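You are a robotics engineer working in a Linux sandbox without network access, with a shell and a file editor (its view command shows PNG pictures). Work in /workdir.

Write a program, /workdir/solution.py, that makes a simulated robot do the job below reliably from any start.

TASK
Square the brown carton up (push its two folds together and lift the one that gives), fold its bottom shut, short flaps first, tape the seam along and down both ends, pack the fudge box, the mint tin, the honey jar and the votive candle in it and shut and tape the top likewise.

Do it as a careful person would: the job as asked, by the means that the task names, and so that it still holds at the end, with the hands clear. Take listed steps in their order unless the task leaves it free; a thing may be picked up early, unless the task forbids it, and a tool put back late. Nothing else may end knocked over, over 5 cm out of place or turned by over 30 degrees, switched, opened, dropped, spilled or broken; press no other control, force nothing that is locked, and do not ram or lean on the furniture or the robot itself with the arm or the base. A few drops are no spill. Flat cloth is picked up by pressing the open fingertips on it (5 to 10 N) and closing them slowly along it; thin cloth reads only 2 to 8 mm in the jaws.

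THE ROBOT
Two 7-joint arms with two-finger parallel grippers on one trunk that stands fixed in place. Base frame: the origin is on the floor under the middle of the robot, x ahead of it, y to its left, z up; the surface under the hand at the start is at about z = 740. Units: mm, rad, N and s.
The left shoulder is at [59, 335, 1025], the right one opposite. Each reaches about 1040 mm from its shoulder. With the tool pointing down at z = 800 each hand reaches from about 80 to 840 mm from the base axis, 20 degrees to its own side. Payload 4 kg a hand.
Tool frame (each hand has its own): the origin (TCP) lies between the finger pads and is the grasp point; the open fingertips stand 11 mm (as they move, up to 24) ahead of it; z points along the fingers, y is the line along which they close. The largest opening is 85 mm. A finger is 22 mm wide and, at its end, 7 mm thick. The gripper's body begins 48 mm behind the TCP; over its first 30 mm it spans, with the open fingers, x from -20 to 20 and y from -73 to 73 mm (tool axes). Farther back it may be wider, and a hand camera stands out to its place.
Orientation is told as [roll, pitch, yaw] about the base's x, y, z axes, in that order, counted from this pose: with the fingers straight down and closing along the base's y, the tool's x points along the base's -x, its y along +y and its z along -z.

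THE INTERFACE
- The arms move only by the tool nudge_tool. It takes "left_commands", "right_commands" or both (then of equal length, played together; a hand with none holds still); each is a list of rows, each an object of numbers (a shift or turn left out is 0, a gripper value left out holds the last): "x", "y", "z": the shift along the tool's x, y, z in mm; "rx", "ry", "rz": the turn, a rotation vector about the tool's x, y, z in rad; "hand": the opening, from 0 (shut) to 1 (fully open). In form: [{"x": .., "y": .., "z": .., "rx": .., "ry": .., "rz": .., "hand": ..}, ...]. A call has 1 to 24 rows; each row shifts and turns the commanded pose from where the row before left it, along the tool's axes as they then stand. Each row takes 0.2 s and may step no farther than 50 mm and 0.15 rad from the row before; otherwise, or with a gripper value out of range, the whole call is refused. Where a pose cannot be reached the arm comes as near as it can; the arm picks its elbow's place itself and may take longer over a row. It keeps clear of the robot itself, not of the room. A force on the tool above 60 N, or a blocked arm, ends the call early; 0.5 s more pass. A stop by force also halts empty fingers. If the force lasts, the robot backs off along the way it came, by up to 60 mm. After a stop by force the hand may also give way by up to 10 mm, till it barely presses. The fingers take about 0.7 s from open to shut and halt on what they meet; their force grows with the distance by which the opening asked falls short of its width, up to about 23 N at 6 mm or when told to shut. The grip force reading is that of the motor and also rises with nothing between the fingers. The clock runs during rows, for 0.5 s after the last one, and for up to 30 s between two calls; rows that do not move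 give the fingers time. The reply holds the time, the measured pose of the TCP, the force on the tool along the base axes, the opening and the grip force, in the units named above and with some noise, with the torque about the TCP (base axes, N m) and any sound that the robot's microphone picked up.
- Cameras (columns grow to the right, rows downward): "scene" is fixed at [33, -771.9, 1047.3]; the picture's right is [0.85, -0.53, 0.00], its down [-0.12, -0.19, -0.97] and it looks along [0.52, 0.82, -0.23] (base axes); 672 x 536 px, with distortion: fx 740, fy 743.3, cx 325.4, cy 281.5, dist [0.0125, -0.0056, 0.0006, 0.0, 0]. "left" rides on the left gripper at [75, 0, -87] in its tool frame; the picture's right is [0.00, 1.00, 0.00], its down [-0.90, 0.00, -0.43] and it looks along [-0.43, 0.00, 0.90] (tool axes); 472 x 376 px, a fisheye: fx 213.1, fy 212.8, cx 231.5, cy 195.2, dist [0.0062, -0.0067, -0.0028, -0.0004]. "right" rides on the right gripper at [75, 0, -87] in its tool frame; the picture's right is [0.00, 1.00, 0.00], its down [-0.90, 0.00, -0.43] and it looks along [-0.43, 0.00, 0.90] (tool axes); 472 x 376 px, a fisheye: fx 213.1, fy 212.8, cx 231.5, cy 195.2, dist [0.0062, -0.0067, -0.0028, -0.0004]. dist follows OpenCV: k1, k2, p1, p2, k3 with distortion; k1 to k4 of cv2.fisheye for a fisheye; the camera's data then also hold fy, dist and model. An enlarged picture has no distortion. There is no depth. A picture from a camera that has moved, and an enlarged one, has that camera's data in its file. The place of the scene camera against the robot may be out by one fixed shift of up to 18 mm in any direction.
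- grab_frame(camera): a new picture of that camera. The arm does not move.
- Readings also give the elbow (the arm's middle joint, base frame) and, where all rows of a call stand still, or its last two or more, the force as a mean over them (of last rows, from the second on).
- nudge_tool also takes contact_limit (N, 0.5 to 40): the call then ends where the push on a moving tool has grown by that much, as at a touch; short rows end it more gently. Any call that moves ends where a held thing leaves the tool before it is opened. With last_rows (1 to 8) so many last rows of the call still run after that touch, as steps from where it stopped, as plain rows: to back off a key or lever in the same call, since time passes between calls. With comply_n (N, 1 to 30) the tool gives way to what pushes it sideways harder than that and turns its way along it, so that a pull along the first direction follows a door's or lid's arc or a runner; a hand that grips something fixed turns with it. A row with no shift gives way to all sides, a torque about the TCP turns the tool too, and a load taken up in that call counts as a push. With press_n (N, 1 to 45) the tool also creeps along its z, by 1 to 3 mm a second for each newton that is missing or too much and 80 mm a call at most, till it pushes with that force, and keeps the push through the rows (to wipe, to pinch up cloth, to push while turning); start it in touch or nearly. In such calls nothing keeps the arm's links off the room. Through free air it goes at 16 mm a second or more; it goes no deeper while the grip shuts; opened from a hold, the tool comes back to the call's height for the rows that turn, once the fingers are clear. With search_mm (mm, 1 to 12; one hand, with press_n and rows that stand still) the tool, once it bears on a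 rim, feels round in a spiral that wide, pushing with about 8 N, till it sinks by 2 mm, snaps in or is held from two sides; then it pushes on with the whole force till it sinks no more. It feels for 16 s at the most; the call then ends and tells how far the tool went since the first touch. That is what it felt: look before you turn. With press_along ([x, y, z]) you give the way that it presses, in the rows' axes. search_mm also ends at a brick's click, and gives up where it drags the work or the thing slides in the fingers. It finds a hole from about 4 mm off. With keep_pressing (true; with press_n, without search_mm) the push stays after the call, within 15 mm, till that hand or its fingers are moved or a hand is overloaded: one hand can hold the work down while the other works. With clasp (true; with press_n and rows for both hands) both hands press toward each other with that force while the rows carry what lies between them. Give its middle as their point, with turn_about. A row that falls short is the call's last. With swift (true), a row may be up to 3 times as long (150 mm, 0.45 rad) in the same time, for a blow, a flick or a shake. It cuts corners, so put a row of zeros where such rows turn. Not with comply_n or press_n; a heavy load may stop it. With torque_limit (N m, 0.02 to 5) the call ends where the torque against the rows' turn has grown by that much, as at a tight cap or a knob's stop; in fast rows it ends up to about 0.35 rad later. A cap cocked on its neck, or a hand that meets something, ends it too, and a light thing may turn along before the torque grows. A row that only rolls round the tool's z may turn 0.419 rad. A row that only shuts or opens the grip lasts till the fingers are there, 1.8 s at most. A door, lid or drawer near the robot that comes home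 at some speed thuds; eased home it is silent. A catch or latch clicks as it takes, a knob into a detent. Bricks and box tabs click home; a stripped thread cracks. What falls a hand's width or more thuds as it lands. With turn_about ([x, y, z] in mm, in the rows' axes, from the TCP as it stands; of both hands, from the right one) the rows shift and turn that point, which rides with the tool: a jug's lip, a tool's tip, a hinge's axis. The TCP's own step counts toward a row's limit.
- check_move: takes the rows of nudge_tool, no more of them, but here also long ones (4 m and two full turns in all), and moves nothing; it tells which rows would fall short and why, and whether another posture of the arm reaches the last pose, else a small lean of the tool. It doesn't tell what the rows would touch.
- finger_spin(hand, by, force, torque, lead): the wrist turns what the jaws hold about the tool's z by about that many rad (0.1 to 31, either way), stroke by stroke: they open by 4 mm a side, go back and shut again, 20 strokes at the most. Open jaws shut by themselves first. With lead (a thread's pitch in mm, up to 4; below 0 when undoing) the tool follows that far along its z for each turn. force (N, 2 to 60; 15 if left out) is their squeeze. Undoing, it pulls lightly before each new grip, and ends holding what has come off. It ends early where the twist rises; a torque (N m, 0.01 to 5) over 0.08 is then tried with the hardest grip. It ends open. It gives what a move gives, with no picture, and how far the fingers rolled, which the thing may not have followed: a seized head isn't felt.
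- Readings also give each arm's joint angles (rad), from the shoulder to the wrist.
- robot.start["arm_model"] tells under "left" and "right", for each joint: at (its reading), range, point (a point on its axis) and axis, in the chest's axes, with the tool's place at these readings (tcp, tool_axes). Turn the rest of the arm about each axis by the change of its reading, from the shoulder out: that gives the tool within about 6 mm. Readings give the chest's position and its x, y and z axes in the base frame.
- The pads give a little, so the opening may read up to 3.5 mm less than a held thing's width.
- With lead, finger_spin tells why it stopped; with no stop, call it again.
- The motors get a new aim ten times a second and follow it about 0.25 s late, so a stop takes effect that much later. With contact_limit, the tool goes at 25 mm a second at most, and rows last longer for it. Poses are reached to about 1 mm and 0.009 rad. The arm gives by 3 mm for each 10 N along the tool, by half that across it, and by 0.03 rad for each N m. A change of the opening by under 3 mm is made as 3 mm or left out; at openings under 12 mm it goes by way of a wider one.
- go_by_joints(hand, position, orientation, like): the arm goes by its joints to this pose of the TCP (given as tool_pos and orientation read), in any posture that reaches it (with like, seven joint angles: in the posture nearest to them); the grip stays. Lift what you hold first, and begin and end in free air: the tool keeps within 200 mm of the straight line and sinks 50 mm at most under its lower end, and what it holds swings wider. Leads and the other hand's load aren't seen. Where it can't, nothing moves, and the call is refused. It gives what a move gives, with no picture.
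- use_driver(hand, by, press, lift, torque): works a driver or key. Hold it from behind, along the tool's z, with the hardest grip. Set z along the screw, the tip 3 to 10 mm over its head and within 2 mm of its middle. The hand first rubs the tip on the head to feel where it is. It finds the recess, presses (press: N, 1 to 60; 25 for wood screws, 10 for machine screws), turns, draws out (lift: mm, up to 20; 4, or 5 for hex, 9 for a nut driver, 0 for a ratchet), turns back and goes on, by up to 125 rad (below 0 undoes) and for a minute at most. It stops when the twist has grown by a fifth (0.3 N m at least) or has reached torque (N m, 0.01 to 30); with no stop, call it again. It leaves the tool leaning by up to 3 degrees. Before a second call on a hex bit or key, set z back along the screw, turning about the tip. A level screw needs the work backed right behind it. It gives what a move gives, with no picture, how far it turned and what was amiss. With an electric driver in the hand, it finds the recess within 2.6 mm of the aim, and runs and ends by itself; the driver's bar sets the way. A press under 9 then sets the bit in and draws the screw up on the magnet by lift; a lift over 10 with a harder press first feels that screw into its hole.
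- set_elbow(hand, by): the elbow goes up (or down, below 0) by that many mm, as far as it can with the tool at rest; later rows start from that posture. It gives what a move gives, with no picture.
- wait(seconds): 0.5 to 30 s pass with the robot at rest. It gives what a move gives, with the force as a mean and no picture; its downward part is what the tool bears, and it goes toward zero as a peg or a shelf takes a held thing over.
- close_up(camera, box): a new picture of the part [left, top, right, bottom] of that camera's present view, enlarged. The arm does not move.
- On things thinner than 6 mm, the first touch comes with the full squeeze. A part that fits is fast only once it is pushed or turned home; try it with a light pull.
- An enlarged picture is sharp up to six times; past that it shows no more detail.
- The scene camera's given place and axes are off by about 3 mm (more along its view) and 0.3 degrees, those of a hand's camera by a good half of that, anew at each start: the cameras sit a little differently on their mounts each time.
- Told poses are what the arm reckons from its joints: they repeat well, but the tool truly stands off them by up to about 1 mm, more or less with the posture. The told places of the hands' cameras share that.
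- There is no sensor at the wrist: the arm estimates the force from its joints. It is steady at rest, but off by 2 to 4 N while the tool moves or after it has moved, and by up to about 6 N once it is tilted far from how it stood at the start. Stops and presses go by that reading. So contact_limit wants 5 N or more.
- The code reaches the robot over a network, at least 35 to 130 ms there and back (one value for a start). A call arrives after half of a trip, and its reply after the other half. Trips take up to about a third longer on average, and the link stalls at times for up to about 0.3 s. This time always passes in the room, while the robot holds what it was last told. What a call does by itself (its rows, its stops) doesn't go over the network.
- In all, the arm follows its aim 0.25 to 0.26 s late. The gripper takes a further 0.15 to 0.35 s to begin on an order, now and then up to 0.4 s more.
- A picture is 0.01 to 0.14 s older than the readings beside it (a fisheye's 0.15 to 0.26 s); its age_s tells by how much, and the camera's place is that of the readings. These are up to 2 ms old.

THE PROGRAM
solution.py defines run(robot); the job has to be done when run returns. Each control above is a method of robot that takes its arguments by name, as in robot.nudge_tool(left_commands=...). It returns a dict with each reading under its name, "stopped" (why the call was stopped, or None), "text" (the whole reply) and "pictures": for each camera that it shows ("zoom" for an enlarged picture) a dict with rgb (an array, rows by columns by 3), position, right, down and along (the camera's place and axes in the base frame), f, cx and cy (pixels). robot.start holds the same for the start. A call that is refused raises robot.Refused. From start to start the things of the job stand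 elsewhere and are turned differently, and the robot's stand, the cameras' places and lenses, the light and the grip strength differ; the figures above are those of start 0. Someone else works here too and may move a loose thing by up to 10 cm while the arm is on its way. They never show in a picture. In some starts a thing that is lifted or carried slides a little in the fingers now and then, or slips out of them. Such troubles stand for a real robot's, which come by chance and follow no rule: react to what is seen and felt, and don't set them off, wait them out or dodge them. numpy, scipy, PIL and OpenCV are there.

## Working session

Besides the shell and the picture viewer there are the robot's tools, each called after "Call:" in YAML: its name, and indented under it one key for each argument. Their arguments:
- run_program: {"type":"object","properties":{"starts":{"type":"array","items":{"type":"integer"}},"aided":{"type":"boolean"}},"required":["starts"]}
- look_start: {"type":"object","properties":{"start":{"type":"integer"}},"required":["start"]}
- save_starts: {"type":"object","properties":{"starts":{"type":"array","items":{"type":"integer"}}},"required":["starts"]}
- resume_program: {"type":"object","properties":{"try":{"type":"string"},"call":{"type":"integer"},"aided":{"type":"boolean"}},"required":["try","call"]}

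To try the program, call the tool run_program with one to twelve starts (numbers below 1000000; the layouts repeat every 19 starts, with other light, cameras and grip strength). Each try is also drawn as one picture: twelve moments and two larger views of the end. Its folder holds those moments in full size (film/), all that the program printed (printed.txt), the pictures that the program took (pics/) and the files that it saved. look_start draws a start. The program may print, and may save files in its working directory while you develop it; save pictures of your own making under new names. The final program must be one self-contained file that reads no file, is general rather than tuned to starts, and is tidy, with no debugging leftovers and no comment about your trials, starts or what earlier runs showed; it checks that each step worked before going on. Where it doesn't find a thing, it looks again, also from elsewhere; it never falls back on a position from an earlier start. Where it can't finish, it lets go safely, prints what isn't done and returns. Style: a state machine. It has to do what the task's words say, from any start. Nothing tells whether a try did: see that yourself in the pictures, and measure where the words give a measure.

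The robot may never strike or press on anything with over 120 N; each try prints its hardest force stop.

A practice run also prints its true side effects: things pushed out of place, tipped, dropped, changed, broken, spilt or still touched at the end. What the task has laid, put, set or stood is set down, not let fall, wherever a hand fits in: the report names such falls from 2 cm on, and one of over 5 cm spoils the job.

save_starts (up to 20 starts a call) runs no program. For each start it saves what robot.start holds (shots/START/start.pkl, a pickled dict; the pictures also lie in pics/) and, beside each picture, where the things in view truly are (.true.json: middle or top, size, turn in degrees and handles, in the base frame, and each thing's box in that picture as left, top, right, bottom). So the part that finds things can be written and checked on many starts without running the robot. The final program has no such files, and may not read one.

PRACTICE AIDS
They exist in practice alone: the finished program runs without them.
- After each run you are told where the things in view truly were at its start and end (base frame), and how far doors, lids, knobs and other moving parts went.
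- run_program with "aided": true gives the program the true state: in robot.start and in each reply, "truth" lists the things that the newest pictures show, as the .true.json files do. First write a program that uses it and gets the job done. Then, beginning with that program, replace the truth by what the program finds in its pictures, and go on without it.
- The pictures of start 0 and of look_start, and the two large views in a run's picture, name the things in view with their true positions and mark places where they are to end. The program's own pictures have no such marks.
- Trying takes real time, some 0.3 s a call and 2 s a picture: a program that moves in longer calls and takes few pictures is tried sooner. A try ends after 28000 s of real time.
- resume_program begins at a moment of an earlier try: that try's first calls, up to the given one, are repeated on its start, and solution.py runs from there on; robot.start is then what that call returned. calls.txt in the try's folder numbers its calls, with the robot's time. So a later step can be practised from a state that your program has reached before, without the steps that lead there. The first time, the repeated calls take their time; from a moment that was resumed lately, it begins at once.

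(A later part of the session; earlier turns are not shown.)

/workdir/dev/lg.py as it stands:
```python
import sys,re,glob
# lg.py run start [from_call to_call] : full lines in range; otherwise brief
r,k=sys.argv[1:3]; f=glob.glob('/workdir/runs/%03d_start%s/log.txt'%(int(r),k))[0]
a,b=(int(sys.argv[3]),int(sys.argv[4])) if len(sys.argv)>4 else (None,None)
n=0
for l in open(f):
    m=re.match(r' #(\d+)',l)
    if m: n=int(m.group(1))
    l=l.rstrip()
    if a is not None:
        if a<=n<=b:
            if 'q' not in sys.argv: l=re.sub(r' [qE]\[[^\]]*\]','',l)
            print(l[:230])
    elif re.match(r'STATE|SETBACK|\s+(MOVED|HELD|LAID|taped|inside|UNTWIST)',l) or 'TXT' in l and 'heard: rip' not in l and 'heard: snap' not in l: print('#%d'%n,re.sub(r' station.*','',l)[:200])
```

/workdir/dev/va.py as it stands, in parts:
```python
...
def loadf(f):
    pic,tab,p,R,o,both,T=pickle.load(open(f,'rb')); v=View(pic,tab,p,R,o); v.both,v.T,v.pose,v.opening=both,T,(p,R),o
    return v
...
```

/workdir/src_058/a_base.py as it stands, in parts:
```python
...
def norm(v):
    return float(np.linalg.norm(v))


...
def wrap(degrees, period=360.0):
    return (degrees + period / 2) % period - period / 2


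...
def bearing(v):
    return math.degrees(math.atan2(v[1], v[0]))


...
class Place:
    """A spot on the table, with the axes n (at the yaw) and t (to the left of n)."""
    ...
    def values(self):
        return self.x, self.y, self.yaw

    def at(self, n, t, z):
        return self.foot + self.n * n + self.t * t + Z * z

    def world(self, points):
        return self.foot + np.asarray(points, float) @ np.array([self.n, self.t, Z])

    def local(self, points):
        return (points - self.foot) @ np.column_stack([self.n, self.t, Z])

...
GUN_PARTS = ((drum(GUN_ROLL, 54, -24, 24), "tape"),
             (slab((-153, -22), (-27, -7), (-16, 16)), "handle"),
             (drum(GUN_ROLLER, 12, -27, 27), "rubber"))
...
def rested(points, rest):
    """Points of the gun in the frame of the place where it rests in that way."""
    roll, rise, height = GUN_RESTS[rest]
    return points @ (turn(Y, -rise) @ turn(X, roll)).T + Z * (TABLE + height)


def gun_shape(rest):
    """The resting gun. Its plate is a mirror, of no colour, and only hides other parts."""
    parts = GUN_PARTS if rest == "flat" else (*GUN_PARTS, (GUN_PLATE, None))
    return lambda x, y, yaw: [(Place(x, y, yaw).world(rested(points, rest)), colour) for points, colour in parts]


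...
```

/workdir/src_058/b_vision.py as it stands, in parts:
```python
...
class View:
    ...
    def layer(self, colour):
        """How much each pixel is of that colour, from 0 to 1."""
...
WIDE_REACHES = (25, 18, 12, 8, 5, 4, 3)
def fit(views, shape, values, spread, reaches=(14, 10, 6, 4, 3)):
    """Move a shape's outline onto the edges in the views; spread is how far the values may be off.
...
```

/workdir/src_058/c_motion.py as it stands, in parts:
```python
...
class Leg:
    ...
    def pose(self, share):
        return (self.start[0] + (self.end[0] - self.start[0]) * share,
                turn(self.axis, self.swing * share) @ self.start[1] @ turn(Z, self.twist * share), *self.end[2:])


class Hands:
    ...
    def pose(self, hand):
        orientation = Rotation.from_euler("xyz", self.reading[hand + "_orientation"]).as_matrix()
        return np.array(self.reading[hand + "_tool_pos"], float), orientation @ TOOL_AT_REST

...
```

View /workdir/pics/m.png

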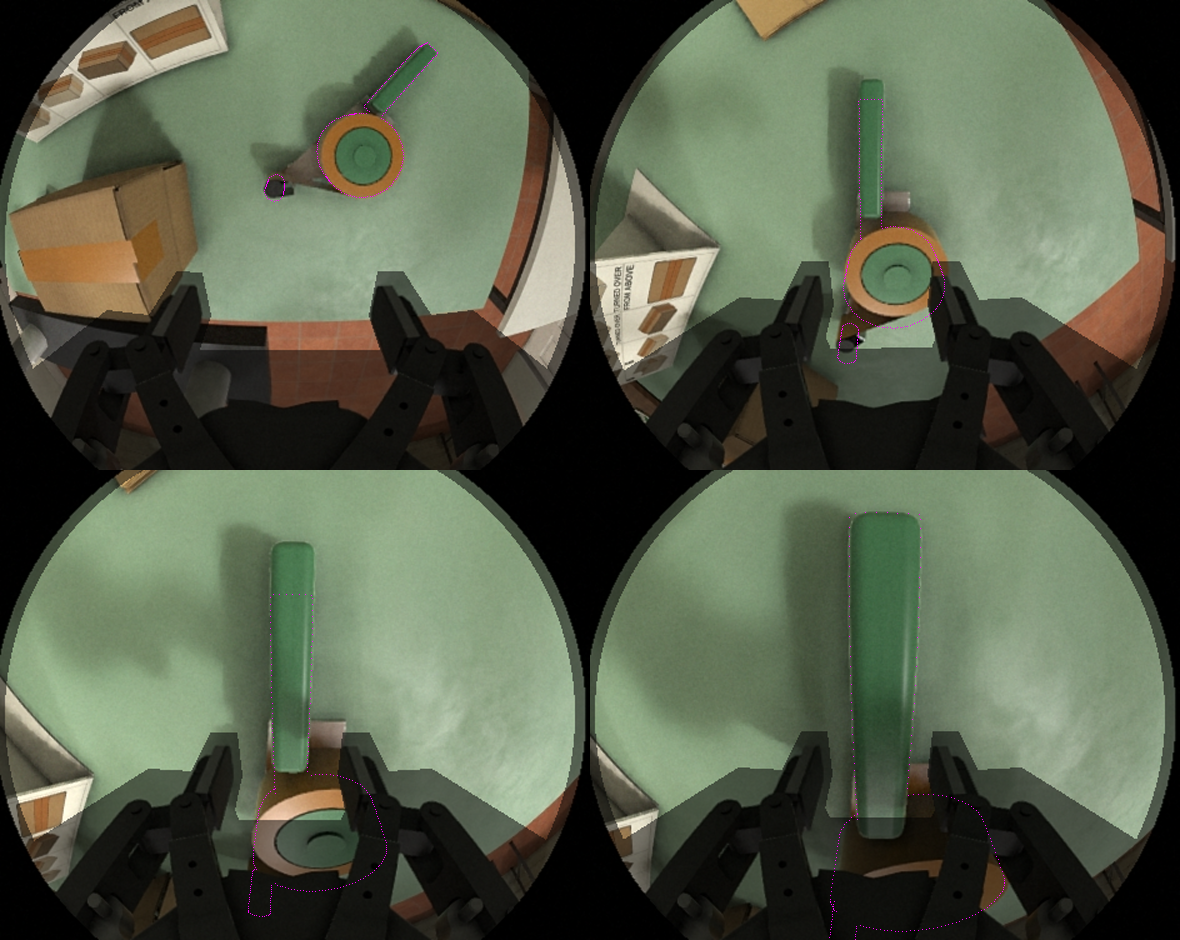

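```bash
cd /workdir/dev; cat > v1.py <<'EOF'
from va import *
v=loadf('/workdir/runs/059_start43/v_139_right.pkl')
for y in range(168,186,2): print(y,v.ratios[y,247],v.picture['rgb'][y,247],v.layer('tape')[y,247])
for d in (-30,-20,-10,0,10,20):
    p=Place(575,-621,141).at(d,0,0)
    r=fit([v],gun_shape('flat'),(p[0],p[1],141),(30,30,15),WIDE_REACHES); r2=fit([v],gun_shape('flat'),(p[0],p[1],141),(30,30,15)); print(d,r.values,r.support,r2.values,r2.support)
v=loadf('/workdir/runs/059_start43/v_143_right.pkl')
for y in range(236,268,4): print(y,v.ratios[y,255],v.picture['rgb'][y,255],v.layer('tape')[y,255])
for d in (-30,-20,-10,0,10,20):
    p=Place(575,-621,141).at(d,0,0)
    r=fit([v],gun_shape('flat'),(p[0],p[1],141),(30,30,15),WIDE_REACHES); r2=fit([v],gun_shape('flat'),(p[0],p[1],141),(30,30,15)); print(d,r.values,r.support,r2.values,r2.support)
EOF
python3 v1.py; cat g3.py
```

```text
168 [ 0.27 -0.08 -0.69] [91 82 71] 0.0
170 [ 0.34  0.05 -1.  ] [66 55 41] 0.0
172 [ 0.39  0.15 -1.07] [67 52 35] 0.0
174 [ 0.38  0.15 -1.03] [70 55 38] 0.0
176 [ 0.38  0.18 -1.01] [69 54 36] 0.0
178 [ 0.38  0.2  -0.94] [74 60 39] 0.0
180 [ 0.47  0.33 -0.89] [85 61 36] 0.024206057
182 [ 0.49  0.34 -0.38] [160 115  68] 0.13376555
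184 [ 0.54  0.44 -0.33] [164 110  55] 0.96801597
-30 [ 594.33 -635.23  142.21] 0.2974910394265233 [ 595.29 -636.08  142.27] 0.29285714285714287
-20 [ 558.56 -604.62  141.24] 0.44635193133047213 [ 572.33 -616.09  141.33] 0.41338582677165353
-10 [ 558.58 -604.63  141.23] 0.44635193133047213 [ 572.02 -615.95  141.38] 0.4268774703557312
0 [ 558.48 -604.53  141.22] 0.44206008583690987 [ 558.59 -604.48  141.16] 0.4267241379310345
10 [ 558.52 -604.57  141.23] 0.44206008583690987 [ 558.6  -604.77  141.27] 0.4396551724137931
20 [ 558.56 -604.57  141.22] 0.44206008583690987 [ 558.55 -604.61  141.23] 0.44206008583690987
236 [ 0.38  0.36 -1.27] [54 44 23] 0.0
240 [ 0.43  0.35 -1.25] [59 44 25] 0.125841
244 [ 0.42  0.48 -1.19] [61 46 22] 0.81012857
248 [ 0.45  0.47 -1.17] [64 47 23] 0.89654696
252 [ 0.44  0.57 -1.1 ] [66 51 22] 1.0
256 [ 0.46  0.23 -0.37] [158 117  76] 0.0
260 [ 0.47  0.2  -0.1 ] [194 141  93] 0.0
264 [ 0.46  0.19 -0.09] [195 143  94] 0.0
-30 [ 544.92 -593.19  140.95] 0.6638655462184874 [ 545.81 -593.63  140.84] 0.6890756302521008
-20 [ 552.7  -600.58  141.36] 0.7087378640776699 [ 533.65 -584.1   140.95] 0.6036036036036037
-10 [ 552.99 -600.68  141.32] 0.7281553398058253 [ 573.05 -615.67  140.79] 0.6956521739130435
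0 [ 552.64 -600.38  141.32] 0.7184466019417476 [ 565.87 -609.97  140.84] 0.6576576576576577
10 [ 552.42 -600.3   141.35] 0.7087378640776699 [ 553.47 -601.37  141.44] 0.7184466019417476
20 [ 552.41 -600.26  141.35] 0.7184466019417476 [ 553.6  -601.49  141.46] 0.7019230769230769
from va import *
import os,time
from multiprocessing import Pool
src=open('/workdir/src/b_vision.py').read(); src=src[src.index('def find_gun('):src.index('def find_leaflet')]
exec(src.replace('        if score > best','        ALL.append((round(score,2),round(result.support,2),rest,place))\n        if score > best').replace('    if score < 0.4','    BAR.append(score)\n    if score < 0.4'))
ALL=[];BAR=[]
def one(a):
    f,g=a; v=loadf(f); ALL.clear(); BAR.clear()
    c=np.array(g['centre']); r=find_gun([v],Place(450,-200),600); o=sorted(ALL,key=lambda a:-a[0])
    return f[14:-4],g['tilt'],v.eye[2]-740,norm(v.eye[:2]-c[:2]),BAR[0],bool(r),[(a,s,b,round(norm(w.foot[:2]-c[:2])),round(wrap(w.yaw-g['yaw']))) for a,s,b,w in o[:2]]
G=lambda f:(pickle.load(open(f,'rb'))[-1] or {}).get('green tape gun')
if __name__=='__main__':
    fs=[]
    for d in sorted(sum((glob.glob('/workdir/runs/%s_*'%r) for r in sys.argv[1].split(',')),[])):
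        L=open(d+'/log.txt').read().split('\n'); prev=None
        for i,l in enumerate(L[:-1]):
            m=re.match(r' #(\d+) pic right',l)
            if m and 'gun_shape' in L[i+1] and 'held' not in L[i+1] and int(m.group(1))>10:
                f=d+'/v_%03d_right.pkl'%int(m.group(1))
                if prev is None: fs.append((d+'/v_004_right.pkl',G(f)))
                if prev is None or int(m.group(1))-prev>10: fs.append((f,G(f)))
                prev=int(m.group(1))
    for s,ks in((25,(74,81,85,89)),(35,(89,96,100,104))):
        f='/workdir/runs/053_start%d/v_%%03d_right.pkl'%s; fs+=[(f%k,G(f%ks[0])) for k in ks]
    for r in Pool(os.cpu_count()).map(one,[a for a in fs if a[1]]):
        if r[1] or not r[5] or r[6][0][0]-r[6][1][0]<0.25 or r[6][0][3]>7 or r[4]<0.9: print('%s t%d h%.0f d%.0f s%.2f %s %s'%r)
    print(len(fs))
```

```bash
cd /workdir; python3 dev/lg.py 59 40 | sed -n '/check_open/,$p' | cut -c1-150 | head -14; N=$(grep -B3 -m1 "joint 7 at" runs/059_start40/log.txt | grep -o "^ #[0-9]*" | tail -1 | tr -d ' #'); python3 dev/lg.py 59 40 $((N-10)) $((N+1)) q | grep -v "^   fit\|pic" | sed 's/ C(.*//' | cut -c1-190; echo; N=$(grep -B3 -m1 "arm was blocked" runs/059_start47/log.txt | grep -o "^ #[0-9]*" | tail -1 | tr -d ' #'); python3 dev/lg.py 59 47 $((N-4)) $((N+4)) q | sed 's/ C(.*//' | cut -c1-190; grep STATE runs/059_start47/log.txt | grep tape | cut -c1-100
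```

```text
#200 STATE check_open top call 200 carton [ 420. -280.    0.]
#202    UNTWIST left [-1.471, 0.972, -2.133, 1.548, -2.241, -2.047, 2.717]
#206 STATE pack top call 206 carton [ 423.4 -278.    -1.4]
#218     HELD fudge box [-4.  -0.  19.3] tilt 2
#224     TXT left hand out of reach, approached as far as the arm can: row 11 (row 11: joint 7 at its end (1 is at the shoulder); short by 11.0 mm and
#224 SETBACK OutOfReach('left hand out of reach, approached as far as the arm can: row 11 (row 11: joint 7 at its end (1 is at the shoulder); short by
#229     LAID fudge box None [637.   6. 755.] yaw -19.0 tilt 0
#232 STATE pack top call 232 carton [ 424.8 -282.1   -1.3]
#244     HELD fudge box [-3.4  0.4 13.9] tilt 0
#250     TXT left hand out of reach, approached as far as the arm can: row 11 (row 11: joint 7 at its end (1 is at the shoulder); short by 9.0 mm and 
#250 SETBACK OutOfReach('left hand out of reach, approached as far as the arm can: row 11 (row 11: joint 7 at its end (1 is at the shoulder); short by
#255     LAID fudge box None [638.   4. 755.] yaw -19.0 tilt 0
#258 STATE pack top call 258 carton [ 424.9 -282.1   -1.2]
#263     MOVED fudge box [638.   4. 755.] [725.  40. 755.] yaw -20.0 tilt 0
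 #215 t430 feel_down:1329  L F[1 -1 -1] e[-0 0 -0] g72 q[0.1 1.2 -1.0 1.2 -1.9 -1.1 2.3] E[454 296 1168]
    HELD fudge box [-4.  -0.  19.3] tilt 2
 #221 t439 see_into_carton:1583  L F[0 1 -4] e[2 -2 0] g50 q[0.7 0.9 -1.1 0.9 -2.4 -1.7 1.6] E[305 116 1292]
 #224 t443 pack:1618  L F[-1 1 -0] e[-16 11 7] g50 q[0.7 1.2 -1.7 0.7 -1.7 -1.8 3.1] E[365 80 1172]
    TXT left hand out of reach, approached as far as the arm can: row 11 (row 11: joint 7 at its end (1 is at the shoulder); short by 11.0 mm and 0.122 rad)
SETBACK OutOfReach('left hand out of reach, approached as far as the arm can: row 11 (row 11: joint 7 at its end (1 is at the shoulder); short by 11.0 mm and 0.122 rad)')

 #98 t201 lay_tape:1455  R F[2 -3 11] e[-0 0 1] g22 q[-0.9 -0.3 -1.6 1.7 0.4 0.9 -0.8] E[-33 -235 1424]
    TXT heard: rip, rip, rip, rip
 #99 t203 lay_tape:1456  R F[2 1 11] e[-0 1 1] g22 q[-1.0 -0.2 -1.9 1.7 0.6 1.0 -1.0] E[11 -274 1439]
    TXT right hand out of reach, approached as far as the arm can: row 1
 #100 t207 lay_tape:1457  R F[4 -0 3] e[-0 1 -1] g22 q[-1.6 -0.8 -2.6 1.1 0.7 1.5 -0.8] E[42 -25 1315]
 #101 t209 lay_tape:1460  R F[3 5 4] e[-1 5 -1] g22 q[-1.6 -0.8 -2.6 1.2 0.7 1.5 -0.9] E[43 -20 1309]
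    TXT heard: rip
 #102 t210 lay_tape:1463  R F[4 -0 2] e[-1 5 18] g22 q[-1.6 -0.8 -2.6 1.2 0.7 1.5 -0.9] E[42 -19 1308]
    TXT heard: rip
    TXT stopped in row 2 (right hand): the arm was blocked (arm near the robot's body); the commanded pose is now the measured one
SETBACK Setback("stopped in row 2 (right hand): the arm was blocked (arm near the robot's body); the commanded pose is now the measured one")
 #104 t213 rise:917  R F[2 2 2] e[-0 -0 -0] g22 q[-1.6 -0.8 -2.5 0.9 0.7 1.7 -0.6] E[43 -40 1330]
    TXT heard: snap
 #105 t215 rise:917  L F[-2 -3 -2] e[-0 -0 -0] g0 q[-0.1 1.0 -1.1 1.1 -0.1 1.3 1.5] E[412 382 1250]
 #106 t218 return_gun:1370  R F[3 1 1] e[-1 -1 0] g22 q[-2.9 -0.5 -1.9 1.1 -0.5 1.8 0.8] E[265 -272 1388]
STATE tape bottom call 69 carton [ 434.6 -166.5    4.5] station [ 430. -170.    0.]
STATE tape bottom call 115 carton [ 434.6 -166.5    4.5] station [ 430. -170.    0.]
STATE check_tape bottom call 159 carton [ 434.6 -166.5    4.5] station [ 430. -170.    0.]
STATE tape top call 313 carton [ 438.  -166.4   -0.3] station [ 430. -170.    0.]
STATE check_tape top call 357 carton [ 438.  -166.4   -0.3] station [ 430. -170.    0.]
```

```bash
cd /workdir; python3 dev/lg.py 59 49 | sed -n '/check_open/,/fold_short/p' | cut -c1-130
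```

```text
#144 STATE check_open top call 144 carton [ 430. -240.    0.]
#146    UNTWIST left [-1.489, 0.969, -2.126, 1.56, -2.246, -2.026, 2.728]
#150 STATE pack top call 150 carton [ 429.5 -238.6   -0.5]
#162     HELD fudge box [-3.  -0.3 13.2] tilt 0
#169     LAID fudge box None [ 402. -227.  761.] yaw -91.0 tilt 3
#175    inside 0.96
#175 STATE pack top call 175 carton [ 432.8 -241.3   -0.2]
#187     HELD mint tin [ 37.1  35.  172.4] tilt 0
#189     TXT stopped in row 6 (right hand): the held thing left the tool; the commanded pose is now the measured one
#189 SETBACK Setback('the mint tin slipped out of the right hand')
#189     LAID mint tin None [551.  78. 752.] yaw -104.0 tilt 0
#193 STATE pack top call 193 carton [ 432.8 -241.3   -0.2]
#210     HELD mint tin [ 3.5  1.  11.5] tilt 0
#217     TXT stopped in row 6 (right hand): the force on the tool changed by as much as was asked; the commanded pose now lies on 
#217     LAID mint tin None [ 428. -304.  760.] yaw -129.0 tilt 0
#223    inside 0.77
#223 STATE pack top call 223 carton [ 428.6 -238.6   -0.3]
#235     HELD honey jar [-3.2 -0.3 15.2] tilt 0
#241     MOVED fudge box [ 402. -227.  761.] [ 405. -225.  761.] yaw -92.0 tilt 3
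#242     MOVED fudge box [ 405. -225.  761.] [ 402. -226.  761.] yaw -88.0 tilt 3
#242     MOVED mint tin [ 428. -304.  760.] [ 432. -302.  760.] yaw -131.0 tilt 0
#242     LAID honey jar None [ 473. -221.  768.] yaw -66.0 tilt 11
#243     MOVED honey jar [ 473. -221.  768.] [ 478. -220.  767.] yaw -68.0 tilt 6
#248    inside 1.00
#248 STATE pack top call 248 carton [ 440.  -239.3   -2.2]
#260     HELD votive candle [ 2.4 -0.5 12.8] tilt 0
#267     TXT stopped in row 6 (right hand): the force on the tool changed by as much as was asked; the commanded pose now lies on 
#267 SETBACK Setback('the votive candle met something on its way into the carton')
#272     LAID votive candle None [480. -29. 759.] yaw -96.0 tilt 0
#275 STATE pack top call 275 carton [ 436.5 -236.7   -2.4]
#287     HELD votive candle [ 2.2 -0.3 14.1] tilt 0
#294     MOVED mint tin [ 432. -302.  760.] [ 437. -302.  760.] yaw -131.0 tilt 0
#294     MOVED honey jar [ 478. -220.  767.] [ 483. -219.  767.] yaw -69.0 tilt 6
#294     LAID votive candle None [ 474. -265.  766.] yaw -56.0 tilt 7
#295     MOVED fudge box [ 402. -226.  761.] [ 406. -226.  761.] yaw -90.0 tilt 3
#300    inside 0.73
#300 STATE pack top call 300 carton [ 442.5 -237.1   -2.4]
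#300 STATE fold_short top call 300 carton [ 442.5 -237.1   -2.4]
```

```bash
cd /workdir; python3 dev/lg.py 59 40 196 214 q | grep -v "^   fit\|pic" | sed 's/ C(.*//; s/F\[[^]]*\] //g' | cut -c1-190; echo; python3 dev/lg.py 59 49 236 246 | cut -c1-150; python3 dev/lg.py 59 49 262 268 | cut -c1-150
```

```text
 #196 t396 turn_over:1183  L e[3 5 1] g0 q[-0.3 2.0 -1.6 2.0 -1.2 -0.2 -1.6] E[417 472 853] R e[-1 -5 -1] g0 q[-1.1 1.2 -0.4 1.5 -0.6 1.7 -2.1] E[247 -671 1186]
 #197 t398 turn_over:1184  L e[2 4 -0] g0 q[-0.3 1.8 -1.6 2.0 -1.1 -0.5 -1.8] E[449 452 918] R e[-0 -4 -2] g0 q[-1.0 1.1 -0.3 1.6 -0.5 1.4 -2.1] E[258 -640 1230]
 #198 t399 turn_over:1185  L e[2 4 1] g0 q[-0.3 1.9 -1.6 2.0 -1.1 -0.5 -1.8] E[446 453 909] R e[-1 -4 1] g0 q[-1.0 1.1 -0.3 1.6 -0.5 1.4 -2.1] E[262 -643 1221]
 #199 t401 turn_over:1187  L e[0 0 1] g0 q[-0.4 1.8 -1.6 2.0 -1.2 -0.5 -1.7] E[435 492 922] R e[-0 1 -0] g0 q[-1.0 1.1 -0.3 1.5 -0.5 1.5 -2.1] E[256 -650 1215]
 #200 t402 turn_over:1188  L e[0 1 1] g0 q[-0.4 1.5 -1.9 2.0 -1.7 -0.6 -1.7] E[435 520 1051] R e[-1 2 0] g0 q[-1.1 0.9 -0.3 1.3 -0.6 1.9 -2.3] E[211 -609 1301]
STATE check_open top call 200 carton [ 420. -280.    0.] station [ 420. -280.    0.]
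 #201 t408 look_down:946  L e[0 -0 2] g85 q[-0.1 0.9 -1.8 1.5 -2.2 -1.8 1.6] E[382 380 1291] R e[-1 3 -0] g85 q[-1.0 0.0 -1.2 1.9 0.0 1.3 -0.2] E[51 -333 1446]
 #202 t411 look_down:948  L e[-0 -2 3] g85 q[-1.5 1.0 -2.1 1.5 -2.2 -2.0 2.7] E[79 674 1266]
   UNTWIST left [-1.471, 0.972, -2.133, 1.548, -2.241, -2.047, 2.717]
 #204 t415 look_down:951  L e[1 -0 2] g85 q[-0.2 0.6 -1.4 1.5 -2.6 -1.6 1.9] E[276 376 1383] R e[-1 2 -0] g85 q[-1.0 0.0 -1.2 1.9 0.0 1.3 -0.2] E[51 -333 1446]
STATE pack top call 206 carton [ 423.4 -278.    -1.4] station [ 420. -280.    0.]
 #207 t418 approach:1541  L e[-0 -0 0] g85 q[-0.2 0.6 -1.4 1.5 -2.6 -1.6 1.9] E[277 375 1383] R e[0 0 0] g85 q[-1.0 0.0 -1.2 1.9 0.0 1.3 -0.2] E[51 -333 1446]
 #208 t420 approach:1542  R e[-0 1 1] g85 q[-1.3 0.1 -0.6 1.6 0.1 1.5 0.6] E[70 -382 1442]
 #209 t423 approach:1543  L e[-1 1 -1] g85 q[0.1 1.1 -1.1 1.1 -2.0 -1.3 2.4] E[434 298 1214]
 #212 t427 feel_down:1329  L e[0 0 1] g72 q[0.1 1.2 -1.1 1.2 -2.0 -1.2 2.3] E[446 298 1191]

 #237 t475 pick:1568  L F[4 1 -2] e[-1 -1 1] g44 C(430 -241 792) y0 t90 bt=1 rw=87
 #238 t478 see_into_carton:1583  L F[2 0 -2] e[-1 -0 1] g44 C(430 -241 792) y0 t90 bt=1 rw=87
 #240 pic left C(430 -241 792) y0 t90 bt=1 rw=87
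   fit open_shape [ 432.8 -241.1   -0.     2.4] s0.86 d [0.6 0.3 0.5 0.6]
 #241 t482 pack:1618  L F[2 0 -1] e[-1 -1 -0] g44 C(430 -241 792) y0 t90 bt=1 rw=87
    MOVED fudge box [ 402. -227.  761.] [ 405. -225.  761.] yaw -92.0 tilt 3
 #242 t492 pack:1620  L F[-0 1 -1] e[-1 -1 1] g44 C(432 -239 792) y-2 t90 bt=1 ft=-1 rw=87
    MOVED fudge box [ 405. -225.  761.] [ 402. -226.  761.] yaw -88.0 tilt 3
    MOVED mint tin [ 428. -304.  760.] [ 432. -302.  760.] yaw -131.0 tilt 0
    LAID honey jar None [ 473. -221.  768.] yaw -66.0 tilt 11
 #243 t493 pack:1624  L F[-0 1 -1] e[-0 -1 0] g53 C(436 -238 792) y-2 t90 bt=1 ft=-1 rw=87
    MOVED honey jar [ 473. -221.  768.] [ 478. -220.  767.] yaw -68.0 tilt 6
 #245 t496 pack:1625  L F[-0 0 -0] e[0 -0 0] g53 C(436 -238 792) y-2 t90 bt=1 ft=-1 rw=87
 #246 t498 see_into_carton:1583  L F[-2 -0 2] e[-0 0 1] g53 C(436 -238 792) y-2 t90 bt=1 ft=-1 rw=87
 #262 t522 pick:1568  R F[2 1 -3] e[-1 1 -0] g44  y-2 t90 bt=1 ft=-1
 #263 t524 see_into_carton:1583  R F[1 1 -3] e[-1 1 -0] g44 C(436 -238 792) y-2 t90 bt=1 ft=-1 rw=87
 #265 pic right C(436 -238 792) y-2 t90 bt=1 ft=-1 rw=87
   fit open_shape [ 436.5 -236.7   -2.4    2.4] s0.92 d [0.3 0.3 0.2 0.4]
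 #266 t528 pack:1618  R F[2 2 -4] e[-0 1 -0] g44 C(436 -238 792) y-2 t90 bt=1 ft=-1 rw=87
 #267 t536 pack:1620  R F[-1 -2 3] e[-0 -0 31] g44 C(437 -239 792) y-2 t90 bt=1 ft=-1 rw=87
    TXT stopped in row 6 (right hand): the force on the tool changed by as much as was asked; the commanded pose now lies on the row's line, as far al
SETBACK Setback('the votive candle met something on its way into the carton')
```

```bash
cd /workdir; for k in 38 39 41 42 45 47 48 49; do grep "STATE tape" runs/059_start$k/log.txt | head -1 | cut -c1-70; grep -E "lay_tape:(1455|1456|1457|1463) " runs/059_start$k/log.txt | sed -E 's/.*lay_tape:([0-9]+) .*e(\[[^]]*\]) g[0-9]+ q\[([^ ]+ [^ ]+ [^ ]+) [^]]*\] E(\[[^]]*\]).*/\3 \4/' | paste - - - - ; done; grep -n "lift_elbow\|def lay_tape" solution.py
```

```text
STATE tape bottom call 58 carton [ 442.3 -196.1    4.5] station [ 440.
-0.8 -0.2 -1.6 [-7 -281 1438]	-0.8 -0.2 -1.6 [-7 -281 1437]	-1.6 -0.8 -2.6 [41 -40 1330]	-1.6 -0.8 -2.6 [39 -29 1319]
-1.7 -0.1 -2.6 [51 -272 1442]	-1.7 -0.1 -2.6 [51 -272 1442]	-1.6 -0.9 -2.6 [61 -3 1290]	-1.6 -0.9 -2.6 [60 12 1270]
STATE tape bottom call 69 carton [ 439.  -197.     3.5] station [ 440.
-0.9 -0.5 -1.3 [-78 -171 1389]	-1.4 -0.0 -2.4 [41 -313 1445]	-1.6 -0.8 -2.5 [42 -33 1323]	-1.6 -0.8 -2.6 [42 -22 1311]
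-1.4 -1.3 -0.8 [-24 63 1151]	-1.4 -1.2 -0.9 [-31 57 1162]	-1.4 -1.6 -1.0 [1 87 1018]	-1.4 -1.7 -1.0 [-10 82 977]
STATE tape bottom call 70 carton [ 444.7 -202.1    6.4] station [ 440.
-0.8 -0.5 -1.2 [-79 -199 1400]	-0.6 -0.1 -1.4 [10 -311 1442]	-1.5 -0.7 -2.6 [32 -55 1342]	-1.6 -0.7 -2.6 [37 -41 1331]
-1.1 -0.7 -1.4 [-72 -101 1352]	-1.6 -0.2 -2.5 [46 -259 1440]	-1.6 -0.9 -2.6 [63 -2 1289]	-1.6 -0.9 -2.6 [61 12 1270]
STATE tape bottom call 73 carton [ 392.  -161.5    5.7] station [ 390.
-0.6 -0.2 -1.5 [-36 -275 1431]	-0.6 -0.2 -1.6 [-14 -290 1437]	-1.6 -0.8 -2.8 [39 -39 1328]	-1.6 -0.8 -2.8 [42 -28 1318]
1.8 1.4 2.6 [-15 82 1072]	1.9 1.4 2.4 [-56 67 1105]	1.8 1.6 2.3 [-10 84 998]	1.8 1.7 2.2 [-22 78 959]
STATE tape bottom call 69 carton [ 439.8 -196.1    4.2] station [ 440.
-0.8 -0.3 -1.5 [-38 -246 1425]	-0.8 -0.2 -1.6 [3 -287 1440]	-1.6 -0.7 -2.6 [40 -42 1331]	-1.6 -0.8 -2.6 [42 -29 1318]
-1.7 -0.2 -2.6 [52 -262 1440]	-1.7 -0.1 -2.6 [52 -262 1440]	-1.6 -0.9 -2.6 [63 -1 1287]	-1.6 -1.0 -2.6 [59 15 1267]
STATE tape bottom call 69 carton [ 434.6 -166.5    4.5] station [ 430.
-0.9 -0.3 -1.6 [-33 -235 1424]	-1.0 -0.2 -1.9 [11 -274 1439]	-1.6 -0.8 -2.6 [42 -25 1315]	-1.6 -0.8 -2.6 [42 -19 1308]
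-2.0 -0.1 -3.1 [54 -302 1445]	-2.0 -0.1 -3.1 [54 -302 1445]	-1.6 -0.8 -2.6 [41 -24 1313]	-1.6 -0.8 -2.6 [45 -16 1305]
-1.4 -1.3 -0.8 [-32 67 1131]	-1.3 -1.3 -0.9 [-42 61 1142]	-1.5 -1.6 -1.0 [11 88 1020]	-1.4 -1.7 -1.0 [-3 84 983]
STATE tape bottom call 69 carton [ 441.2 -187.2    5.9] station [ 440.
-1.0 -0.7 -1.1 [-102 -111 1345]	-0.8 -0.1 -1.7 [8 -296 1441]	-1.5 -0.7 -2.6 [35 -44 1333]	-1.6 -0.8 -2.6 [40 -32 1322]
-1.1 -0.6 -1.4 [-76 -111 1358]	-1.3 -0.2 -2.1 [15 -233 1432]	-1.6 -0.9 -2.5 [52 4 1281]	-1.6 -1.0 -2.5 [50 18 1261]
STATE tape bottom call 73 carton [ 427.5 -234.     3. ] station [ 430.
-0.9 -0.7 -1.0 [-114 -101 1332]	-0.3 -0.2 -1.1 [-21 -313 1438]	1.0 0.7 -0.6 [209 -108 1349]	1.1 0.7 -0.4 [195 -89 1342]
-1.0 -0.7 -1.3 [-86 -107 1351]	-1.0 -0.2 -1.8 [3 -259 1436]	-1.6 -0.8 -2.5 [47 -13 1302]	-1.6 -0.9 -2.5 [44 5 1279]
734:    def lift_elbow(self, hand):
1419:    def lay_tape(self):
1456:        hands.lift_elbow("right")
```

```bash
cd /workdir/dev; cat > g6.py <<'EOF'
from va import *
import os
from multiprocessing import Pool
def hshape(x,y,yaw): return [(Place(x,y,yaw).world(rested(p,'flat')),c if c=='handle' else None) for p,c in GUN_PARTS]
def one(f):
    v=loadf(f); g=(v.T or {}).get('green tape gun')
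    if not g or g['tilt']>3: return
    h=v.pose[0][2]-776; P=Place(*g['centre'][:2],g['yaw'])
    if h>200 or abs(wrap(bearing(v.pose[1][:,0])-P.yaw-180))>15 or norm(v.pose[0][:2]-P.foot[:2])>130: return
    out=[h]
    for sh in (gun_shape('flat'),hshape):
        w=[]
        for d in (-15,0,15):
            p=P.at(d,3,0); r=fit([v],sh,(p[0],p[1],P.yaw+1),(30,30,15),WIDE_REACHES); e=P.local(np.r_[r.values[:2],0]); w.append((e[0],e[1],wrap(r.values[2]-P.yaw),r.support))
        out+=list(max(w,key=lambda a:abs(a[0])))
    return out,f
if __name__=='__main__':
    fs=sum((glob.glob('/workdir/runs/%s_*/v_*_right.pkl'%r) for r in sys.argv[1].split(',')),[])
    R=[r for r in Pool(os.cpu_count()).map(one,fs) if r]; A=np.array([r[0] for r in R])
    for lo,hi in((-20,20),(20,80),(80,200)):
        a=A[(A[:,0]>lo)&(A[:,0]<=hi)]; print(lo,hi,len(a))
        for q in(0,5,50,95,100): print('  ',q,np.percentile(a[:,1:],q,axis=0))
EOF
python3 g6.py 053,059
```

```text
-20 20 58
   0 [ -2.53  -3.42  -0.69   0.88 -15.02  -3.46  -0.67   0.86]
   5 [ -2.18  -3.18  -0.55   0.9  -15.02  -3.18  -0.55   0.86]
   50 [ 0.6  -0.9  -0.13  0.92  0.12 -0.92 -0.15  1.  ]
   95 [5.38 0.74 0.31 0.95 2.32 0.7  0.31 1.  ]
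   100 [5.49 1.24 0.46 1.   4.15 1.24 0.48 1.  ]
20 80 58
   0 [-1.38 -3.9  -0.98  0.63 -2.37 -3.7  -0.87  0.94]
   5 [-1.12 -3.26 -0.52  0.71 -1.94 -3.51 -0.65  0.99]
   50 [ 1.21 -0.45  0.29  0.83  0.53 -1.22 -0.09  1.  ]
   95 [28.89  2.8   1.44  0.93  4.83  0.63  0.29  1.  ]
   100 [32.4   6.1   3.42  0.94  4.98  1.5   0.46  1.  ]
80 200 60
   0 [-0.3  -2.57  0.22  0.38 -4.82 -4.46 -0.83  0.76]
   5 [ 0.04 -2.15  0.25  0.43 -2.72 -3.86 -0.6   0.9 ]
   50 [ 2.88  0.59  0.93  0.67  0.02 -1.34 -0.12  0.98]
   95 [23.23  2.07  1.37  0.72  4.75  0.42  0.49  0.99]
   100 [24.08  2.98  1.45  0.76 11.42  1.22  0.58  0.99]
```

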